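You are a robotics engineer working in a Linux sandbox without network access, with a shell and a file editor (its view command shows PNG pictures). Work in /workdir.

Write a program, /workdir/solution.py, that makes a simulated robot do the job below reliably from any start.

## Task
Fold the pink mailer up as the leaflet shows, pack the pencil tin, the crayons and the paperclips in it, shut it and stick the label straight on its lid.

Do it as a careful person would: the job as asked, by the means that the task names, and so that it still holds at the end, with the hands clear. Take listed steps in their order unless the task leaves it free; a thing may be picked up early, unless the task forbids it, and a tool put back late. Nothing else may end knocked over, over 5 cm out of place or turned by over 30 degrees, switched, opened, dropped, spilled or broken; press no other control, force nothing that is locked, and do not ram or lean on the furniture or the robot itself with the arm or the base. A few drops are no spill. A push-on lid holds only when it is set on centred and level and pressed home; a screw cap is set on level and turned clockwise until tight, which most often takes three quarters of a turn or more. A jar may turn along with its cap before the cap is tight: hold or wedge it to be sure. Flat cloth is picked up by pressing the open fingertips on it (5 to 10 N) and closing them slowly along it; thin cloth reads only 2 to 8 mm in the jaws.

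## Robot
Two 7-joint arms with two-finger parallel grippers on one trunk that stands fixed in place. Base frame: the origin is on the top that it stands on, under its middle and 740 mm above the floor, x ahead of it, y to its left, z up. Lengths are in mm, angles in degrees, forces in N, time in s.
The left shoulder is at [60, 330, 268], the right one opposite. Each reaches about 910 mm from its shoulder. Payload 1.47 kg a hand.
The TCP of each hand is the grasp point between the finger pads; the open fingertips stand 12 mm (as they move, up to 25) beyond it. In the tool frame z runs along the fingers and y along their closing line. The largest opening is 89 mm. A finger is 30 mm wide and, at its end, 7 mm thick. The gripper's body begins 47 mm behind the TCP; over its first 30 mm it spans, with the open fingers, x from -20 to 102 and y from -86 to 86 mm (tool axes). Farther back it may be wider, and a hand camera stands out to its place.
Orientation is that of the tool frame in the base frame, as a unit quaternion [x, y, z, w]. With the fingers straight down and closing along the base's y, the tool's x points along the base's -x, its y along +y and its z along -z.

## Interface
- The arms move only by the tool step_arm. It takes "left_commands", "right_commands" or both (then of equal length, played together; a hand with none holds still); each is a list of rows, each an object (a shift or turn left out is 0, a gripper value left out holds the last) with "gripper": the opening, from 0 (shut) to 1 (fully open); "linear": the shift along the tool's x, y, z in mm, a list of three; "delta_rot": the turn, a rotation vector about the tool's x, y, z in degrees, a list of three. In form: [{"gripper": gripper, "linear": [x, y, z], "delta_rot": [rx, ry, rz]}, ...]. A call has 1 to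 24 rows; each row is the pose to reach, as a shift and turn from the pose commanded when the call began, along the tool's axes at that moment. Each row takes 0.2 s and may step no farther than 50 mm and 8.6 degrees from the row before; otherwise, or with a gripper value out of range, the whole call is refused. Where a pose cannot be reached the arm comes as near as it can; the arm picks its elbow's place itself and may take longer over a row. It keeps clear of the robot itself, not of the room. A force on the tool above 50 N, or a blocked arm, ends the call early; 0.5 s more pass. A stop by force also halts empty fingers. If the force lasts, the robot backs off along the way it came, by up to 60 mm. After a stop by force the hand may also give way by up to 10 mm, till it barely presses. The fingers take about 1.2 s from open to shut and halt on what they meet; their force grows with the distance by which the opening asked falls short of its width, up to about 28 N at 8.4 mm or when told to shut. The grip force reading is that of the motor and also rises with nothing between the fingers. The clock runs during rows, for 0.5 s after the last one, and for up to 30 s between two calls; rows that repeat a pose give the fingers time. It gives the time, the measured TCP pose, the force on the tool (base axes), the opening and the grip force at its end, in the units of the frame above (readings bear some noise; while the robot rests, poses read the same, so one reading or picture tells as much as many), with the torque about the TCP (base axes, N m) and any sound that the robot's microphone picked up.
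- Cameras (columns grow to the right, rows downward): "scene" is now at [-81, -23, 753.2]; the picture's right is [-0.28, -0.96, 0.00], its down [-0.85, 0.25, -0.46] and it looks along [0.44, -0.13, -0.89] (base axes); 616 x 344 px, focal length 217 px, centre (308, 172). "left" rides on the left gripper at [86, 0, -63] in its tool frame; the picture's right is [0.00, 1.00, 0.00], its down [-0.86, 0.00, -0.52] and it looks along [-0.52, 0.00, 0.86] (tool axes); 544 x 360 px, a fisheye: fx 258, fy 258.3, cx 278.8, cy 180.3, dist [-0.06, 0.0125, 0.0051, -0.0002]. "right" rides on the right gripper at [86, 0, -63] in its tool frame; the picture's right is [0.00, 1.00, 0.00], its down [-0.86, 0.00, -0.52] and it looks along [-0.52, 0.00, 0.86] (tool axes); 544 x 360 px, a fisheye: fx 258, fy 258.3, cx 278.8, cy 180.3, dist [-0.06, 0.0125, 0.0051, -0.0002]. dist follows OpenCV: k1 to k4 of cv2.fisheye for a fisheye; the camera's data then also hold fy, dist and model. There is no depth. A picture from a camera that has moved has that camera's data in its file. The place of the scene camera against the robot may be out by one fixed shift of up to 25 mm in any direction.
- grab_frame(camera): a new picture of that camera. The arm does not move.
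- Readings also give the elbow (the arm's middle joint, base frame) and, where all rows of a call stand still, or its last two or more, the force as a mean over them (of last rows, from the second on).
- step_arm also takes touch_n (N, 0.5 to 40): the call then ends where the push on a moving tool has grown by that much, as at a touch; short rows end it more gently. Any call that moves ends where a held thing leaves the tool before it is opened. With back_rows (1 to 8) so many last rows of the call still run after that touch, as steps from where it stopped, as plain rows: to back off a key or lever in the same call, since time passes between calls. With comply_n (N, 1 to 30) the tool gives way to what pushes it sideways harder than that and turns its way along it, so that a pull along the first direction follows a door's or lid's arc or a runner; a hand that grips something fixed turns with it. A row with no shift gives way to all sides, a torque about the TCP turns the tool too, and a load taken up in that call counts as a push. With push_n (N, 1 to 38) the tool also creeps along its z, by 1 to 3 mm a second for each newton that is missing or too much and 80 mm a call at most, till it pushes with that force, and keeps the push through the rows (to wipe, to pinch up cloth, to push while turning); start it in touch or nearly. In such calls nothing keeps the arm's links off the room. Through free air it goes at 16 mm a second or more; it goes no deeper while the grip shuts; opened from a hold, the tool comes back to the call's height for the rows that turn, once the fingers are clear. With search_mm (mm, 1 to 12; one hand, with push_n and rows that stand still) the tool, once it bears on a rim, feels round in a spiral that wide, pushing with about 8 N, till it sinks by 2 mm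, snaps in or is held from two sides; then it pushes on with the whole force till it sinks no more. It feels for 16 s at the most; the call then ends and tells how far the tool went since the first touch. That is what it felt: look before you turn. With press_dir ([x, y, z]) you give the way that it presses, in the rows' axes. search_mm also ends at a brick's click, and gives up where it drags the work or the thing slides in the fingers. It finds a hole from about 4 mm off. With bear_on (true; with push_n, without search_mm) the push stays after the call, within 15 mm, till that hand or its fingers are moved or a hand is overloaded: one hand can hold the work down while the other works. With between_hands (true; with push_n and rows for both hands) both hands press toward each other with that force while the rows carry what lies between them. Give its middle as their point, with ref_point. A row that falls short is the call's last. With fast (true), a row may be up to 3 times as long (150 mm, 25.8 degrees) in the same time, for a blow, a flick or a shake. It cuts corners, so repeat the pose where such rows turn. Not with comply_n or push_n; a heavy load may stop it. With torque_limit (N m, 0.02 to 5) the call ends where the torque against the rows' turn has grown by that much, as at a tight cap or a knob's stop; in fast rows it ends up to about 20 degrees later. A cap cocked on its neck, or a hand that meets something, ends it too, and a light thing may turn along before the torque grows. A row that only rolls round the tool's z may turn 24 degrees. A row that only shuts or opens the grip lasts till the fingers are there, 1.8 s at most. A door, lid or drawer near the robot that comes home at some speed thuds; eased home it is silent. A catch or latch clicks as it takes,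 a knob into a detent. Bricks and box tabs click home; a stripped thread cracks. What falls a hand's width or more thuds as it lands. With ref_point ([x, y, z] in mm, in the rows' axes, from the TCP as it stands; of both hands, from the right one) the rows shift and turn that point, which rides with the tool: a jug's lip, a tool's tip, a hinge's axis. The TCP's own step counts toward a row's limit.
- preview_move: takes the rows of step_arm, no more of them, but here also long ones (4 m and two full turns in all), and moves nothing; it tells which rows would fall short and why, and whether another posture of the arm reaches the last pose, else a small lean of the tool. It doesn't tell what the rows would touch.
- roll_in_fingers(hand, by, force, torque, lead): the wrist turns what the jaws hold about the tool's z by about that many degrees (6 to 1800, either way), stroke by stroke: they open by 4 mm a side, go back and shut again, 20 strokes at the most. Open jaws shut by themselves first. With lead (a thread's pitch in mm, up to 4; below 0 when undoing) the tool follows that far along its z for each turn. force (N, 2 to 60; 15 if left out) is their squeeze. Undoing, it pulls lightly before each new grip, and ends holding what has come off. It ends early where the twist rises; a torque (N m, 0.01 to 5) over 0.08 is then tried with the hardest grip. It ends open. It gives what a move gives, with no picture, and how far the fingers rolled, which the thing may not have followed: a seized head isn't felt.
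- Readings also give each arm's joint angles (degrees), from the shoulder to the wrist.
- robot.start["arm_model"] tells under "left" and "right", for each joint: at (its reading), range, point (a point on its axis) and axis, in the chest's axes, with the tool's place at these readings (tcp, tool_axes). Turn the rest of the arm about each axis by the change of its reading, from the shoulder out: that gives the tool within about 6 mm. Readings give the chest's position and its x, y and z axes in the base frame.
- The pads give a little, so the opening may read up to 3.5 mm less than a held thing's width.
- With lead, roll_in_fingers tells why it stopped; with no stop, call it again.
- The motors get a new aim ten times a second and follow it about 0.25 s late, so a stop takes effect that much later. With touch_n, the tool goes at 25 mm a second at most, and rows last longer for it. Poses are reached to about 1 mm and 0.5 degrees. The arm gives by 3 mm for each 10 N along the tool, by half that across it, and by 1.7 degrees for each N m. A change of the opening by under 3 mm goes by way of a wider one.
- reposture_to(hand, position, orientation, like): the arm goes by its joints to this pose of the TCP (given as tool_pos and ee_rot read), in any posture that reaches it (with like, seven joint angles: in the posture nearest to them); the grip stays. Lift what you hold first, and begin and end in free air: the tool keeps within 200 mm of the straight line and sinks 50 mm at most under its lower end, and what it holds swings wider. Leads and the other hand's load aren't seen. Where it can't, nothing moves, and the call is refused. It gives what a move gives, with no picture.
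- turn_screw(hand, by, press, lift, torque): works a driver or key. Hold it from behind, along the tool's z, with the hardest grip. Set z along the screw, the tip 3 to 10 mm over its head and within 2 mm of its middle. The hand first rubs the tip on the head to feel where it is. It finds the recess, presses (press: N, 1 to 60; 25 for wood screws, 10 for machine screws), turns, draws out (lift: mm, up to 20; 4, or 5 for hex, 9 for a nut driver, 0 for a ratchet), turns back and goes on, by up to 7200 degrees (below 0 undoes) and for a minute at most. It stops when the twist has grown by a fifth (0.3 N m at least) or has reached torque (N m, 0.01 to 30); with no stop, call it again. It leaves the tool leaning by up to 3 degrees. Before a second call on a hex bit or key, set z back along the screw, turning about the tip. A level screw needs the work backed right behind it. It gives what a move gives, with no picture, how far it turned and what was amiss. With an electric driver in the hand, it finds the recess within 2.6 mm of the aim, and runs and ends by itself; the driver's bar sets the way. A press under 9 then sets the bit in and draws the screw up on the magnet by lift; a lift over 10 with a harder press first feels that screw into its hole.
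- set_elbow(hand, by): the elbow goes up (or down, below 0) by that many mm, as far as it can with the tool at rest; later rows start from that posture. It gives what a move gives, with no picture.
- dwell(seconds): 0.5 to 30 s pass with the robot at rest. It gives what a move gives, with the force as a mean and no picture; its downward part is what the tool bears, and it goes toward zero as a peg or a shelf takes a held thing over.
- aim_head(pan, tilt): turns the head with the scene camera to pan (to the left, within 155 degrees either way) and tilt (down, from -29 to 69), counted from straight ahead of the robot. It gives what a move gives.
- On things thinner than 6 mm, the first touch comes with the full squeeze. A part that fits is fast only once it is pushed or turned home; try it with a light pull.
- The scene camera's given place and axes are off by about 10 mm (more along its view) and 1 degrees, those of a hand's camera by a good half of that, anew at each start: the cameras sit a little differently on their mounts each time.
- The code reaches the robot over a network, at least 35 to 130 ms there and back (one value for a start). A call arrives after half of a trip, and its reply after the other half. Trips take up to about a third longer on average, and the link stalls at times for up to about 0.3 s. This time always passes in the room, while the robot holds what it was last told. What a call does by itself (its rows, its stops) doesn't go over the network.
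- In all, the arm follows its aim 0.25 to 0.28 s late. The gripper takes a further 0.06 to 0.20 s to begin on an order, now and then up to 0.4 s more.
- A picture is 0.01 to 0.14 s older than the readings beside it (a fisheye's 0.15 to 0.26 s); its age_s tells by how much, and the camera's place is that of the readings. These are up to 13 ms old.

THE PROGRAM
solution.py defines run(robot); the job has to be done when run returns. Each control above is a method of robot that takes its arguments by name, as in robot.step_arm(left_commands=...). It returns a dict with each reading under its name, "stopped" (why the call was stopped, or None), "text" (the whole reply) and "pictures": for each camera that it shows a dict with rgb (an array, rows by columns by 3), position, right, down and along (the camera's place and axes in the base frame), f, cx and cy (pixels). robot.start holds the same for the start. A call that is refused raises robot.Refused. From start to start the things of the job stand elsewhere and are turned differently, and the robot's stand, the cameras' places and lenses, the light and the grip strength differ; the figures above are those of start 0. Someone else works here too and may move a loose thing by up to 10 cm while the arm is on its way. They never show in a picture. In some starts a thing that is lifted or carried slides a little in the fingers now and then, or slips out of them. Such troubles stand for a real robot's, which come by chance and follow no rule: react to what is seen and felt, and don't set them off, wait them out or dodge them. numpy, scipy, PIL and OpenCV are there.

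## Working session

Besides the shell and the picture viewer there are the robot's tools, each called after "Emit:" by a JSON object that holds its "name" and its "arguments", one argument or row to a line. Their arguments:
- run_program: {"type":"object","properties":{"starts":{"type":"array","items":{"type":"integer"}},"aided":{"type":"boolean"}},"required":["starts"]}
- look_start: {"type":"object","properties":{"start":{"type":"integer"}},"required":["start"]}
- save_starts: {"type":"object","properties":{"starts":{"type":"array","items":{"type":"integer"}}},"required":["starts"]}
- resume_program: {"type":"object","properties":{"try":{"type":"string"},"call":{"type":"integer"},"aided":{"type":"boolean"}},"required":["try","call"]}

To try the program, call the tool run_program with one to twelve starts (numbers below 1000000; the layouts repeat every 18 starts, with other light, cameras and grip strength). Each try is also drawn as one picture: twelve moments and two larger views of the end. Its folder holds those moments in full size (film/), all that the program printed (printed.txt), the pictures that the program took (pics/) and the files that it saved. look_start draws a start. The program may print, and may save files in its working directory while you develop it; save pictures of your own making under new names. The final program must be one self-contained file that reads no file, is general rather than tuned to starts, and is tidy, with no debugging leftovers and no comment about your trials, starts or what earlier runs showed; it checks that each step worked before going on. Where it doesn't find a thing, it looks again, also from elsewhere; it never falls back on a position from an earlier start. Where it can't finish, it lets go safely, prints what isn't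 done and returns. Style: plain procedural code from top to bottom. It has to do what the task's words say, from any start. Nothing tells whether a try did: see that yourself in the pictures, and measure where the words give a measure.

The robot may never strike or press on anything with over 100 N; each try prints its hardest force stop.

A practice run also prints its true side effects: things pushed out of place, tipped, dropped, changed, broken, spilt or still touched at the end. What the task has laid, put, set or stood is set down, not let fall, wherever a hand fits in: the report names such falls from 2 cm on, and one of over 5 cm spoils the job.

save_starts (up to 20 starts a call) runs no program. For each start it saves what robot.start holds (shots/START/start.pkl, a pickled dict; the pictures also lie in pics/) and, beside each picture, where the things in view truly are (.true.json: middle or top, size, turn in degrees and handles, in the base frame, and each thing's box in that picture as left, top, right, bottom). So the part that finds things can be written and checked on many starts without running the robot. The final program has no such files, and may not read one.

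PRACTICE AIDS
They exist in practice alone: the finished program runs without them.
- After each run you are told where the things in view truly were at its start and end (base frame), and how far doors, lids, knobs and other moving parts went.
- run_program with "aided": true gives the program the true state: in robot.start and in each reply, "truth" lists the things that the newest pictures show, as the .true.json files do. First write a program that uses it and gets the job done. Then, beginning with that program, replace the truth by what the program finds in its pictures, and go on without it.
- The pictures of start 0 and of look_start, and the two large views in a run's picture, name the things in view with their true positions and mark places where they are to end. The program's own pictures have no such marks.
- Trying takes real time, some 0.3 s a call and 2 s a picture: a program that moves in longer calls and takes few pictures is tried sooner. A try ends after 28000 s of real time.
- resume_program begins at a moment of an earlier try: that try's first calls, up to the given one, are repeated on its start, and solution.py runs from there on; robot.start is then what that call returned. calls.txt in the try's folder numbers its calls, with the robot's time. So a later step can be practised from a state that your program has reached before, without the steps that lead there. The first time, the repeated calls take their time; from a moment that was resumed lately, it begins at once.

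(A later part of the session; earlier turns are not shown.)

View /workdir/pics/a.png

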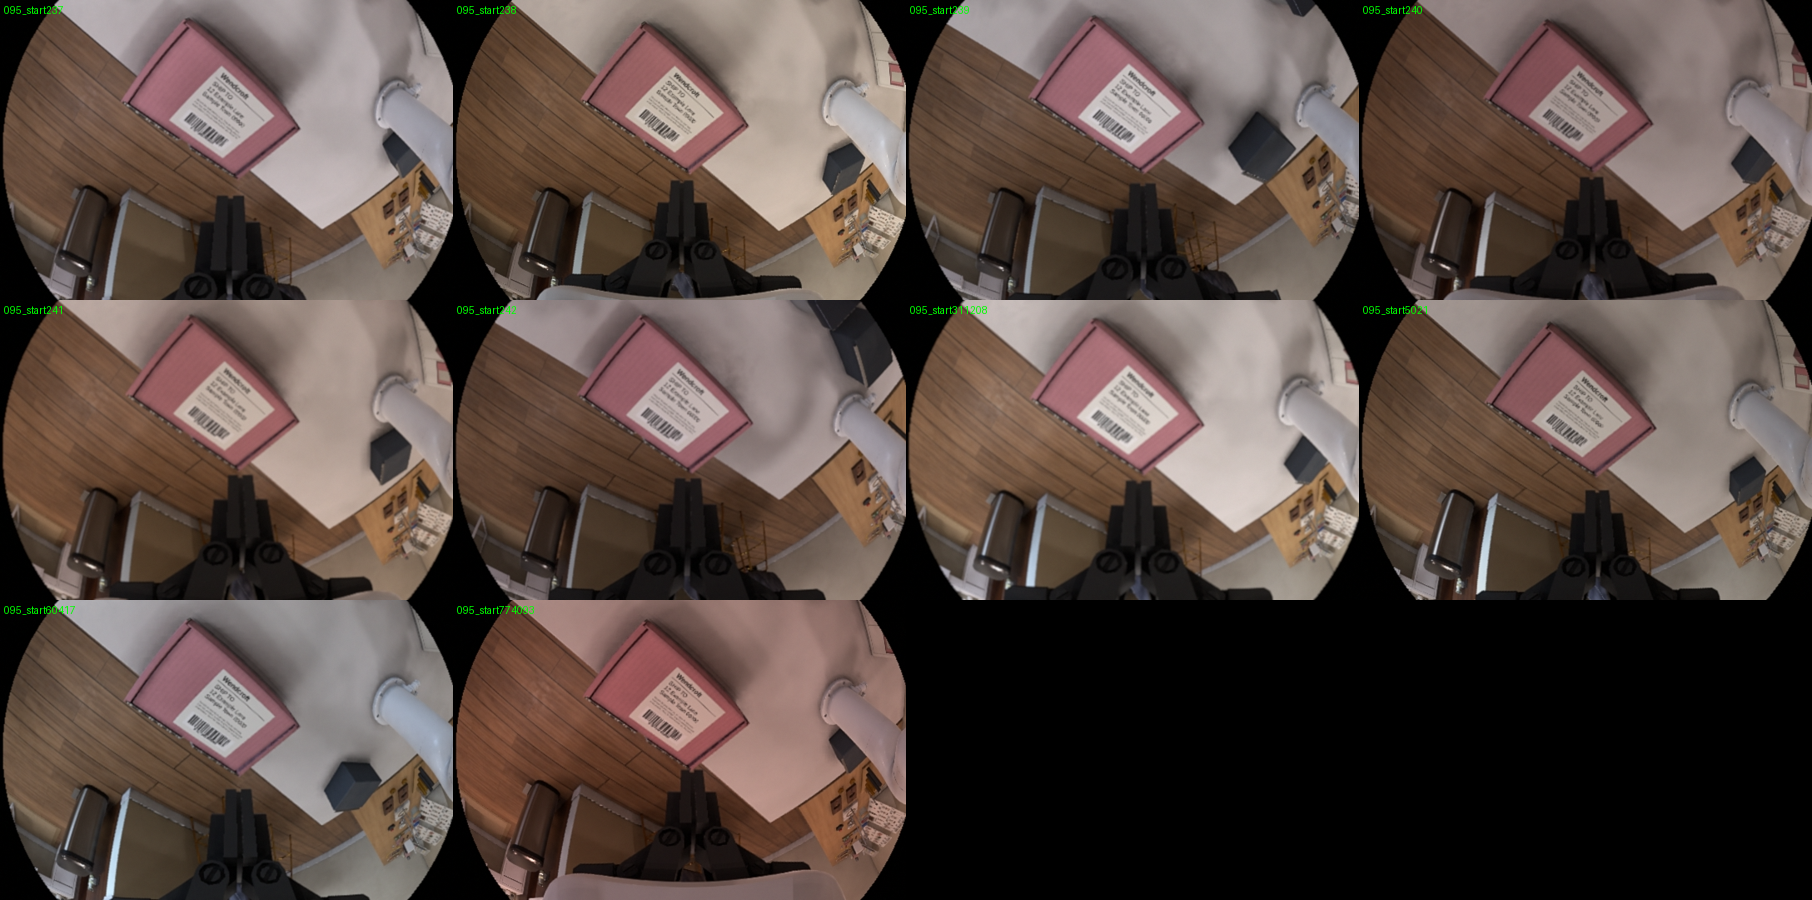

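View /workdir/pics/b.png

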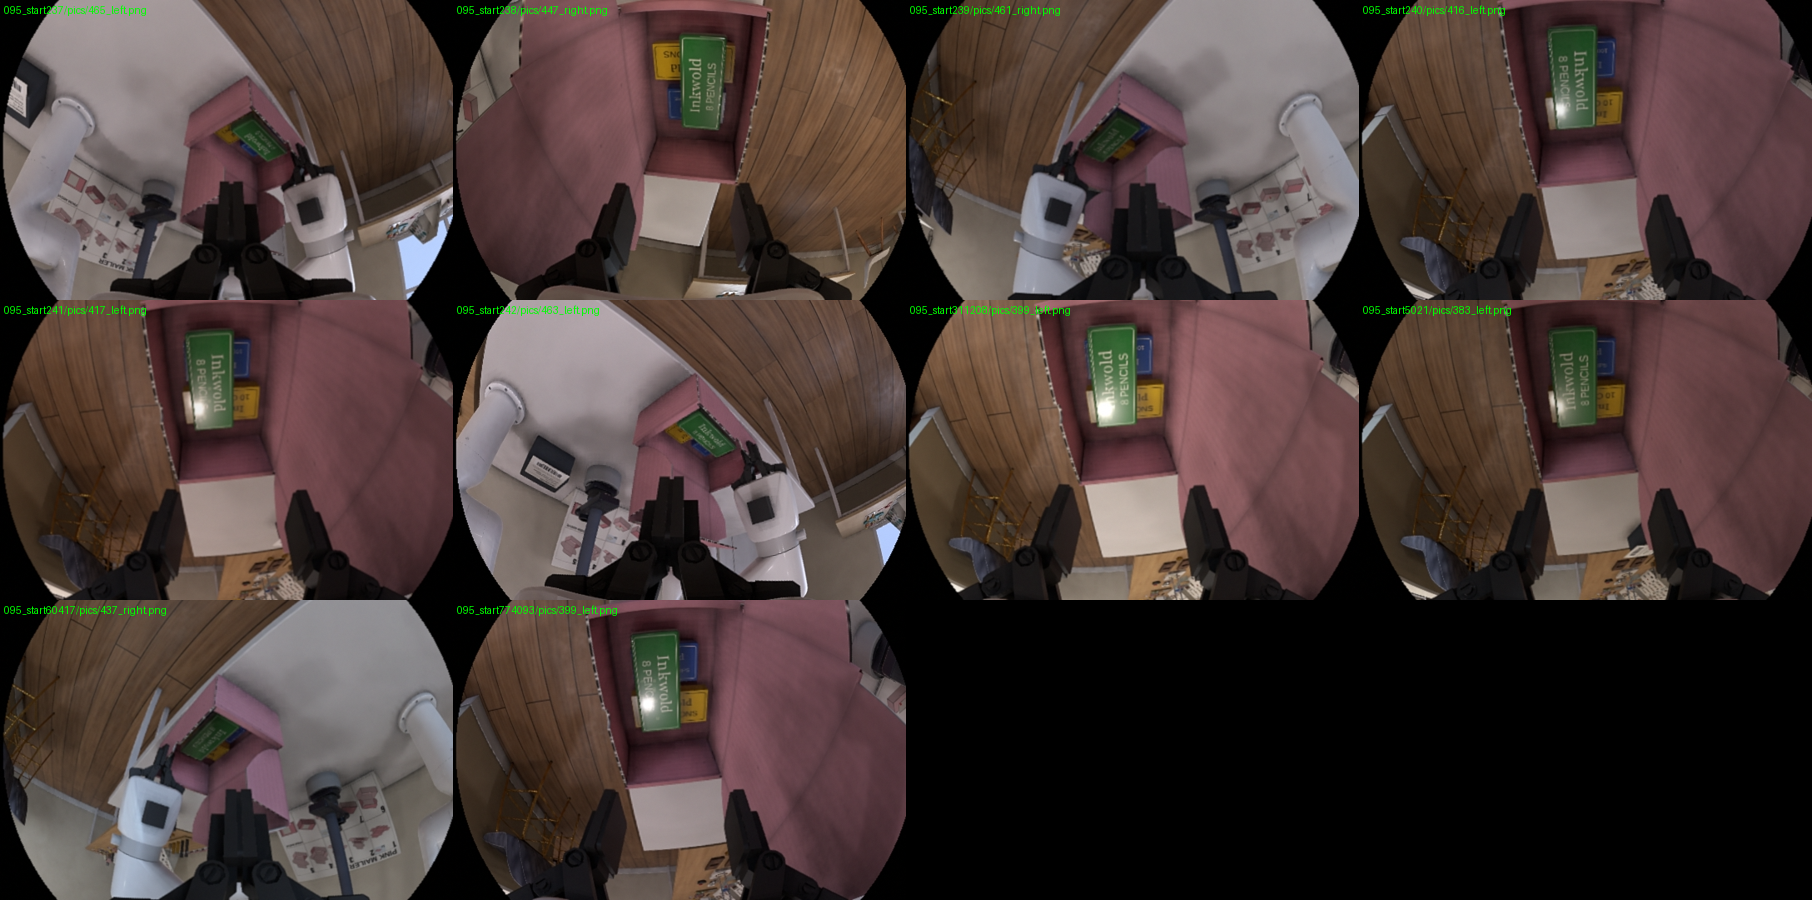

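View /workdir/pics/c.png

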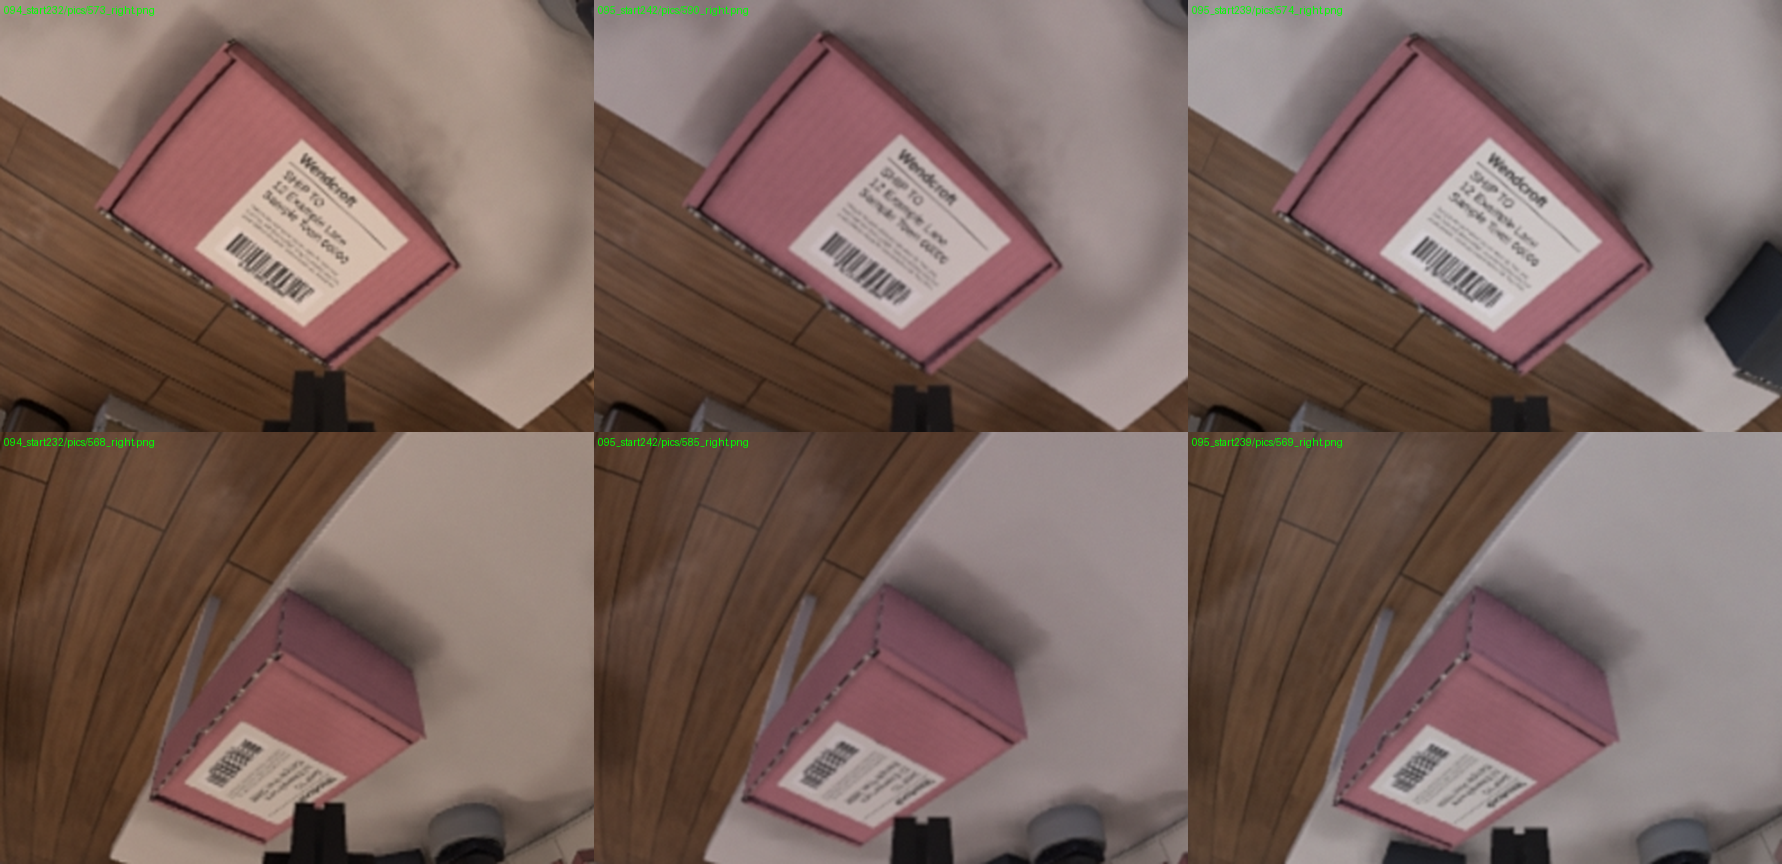

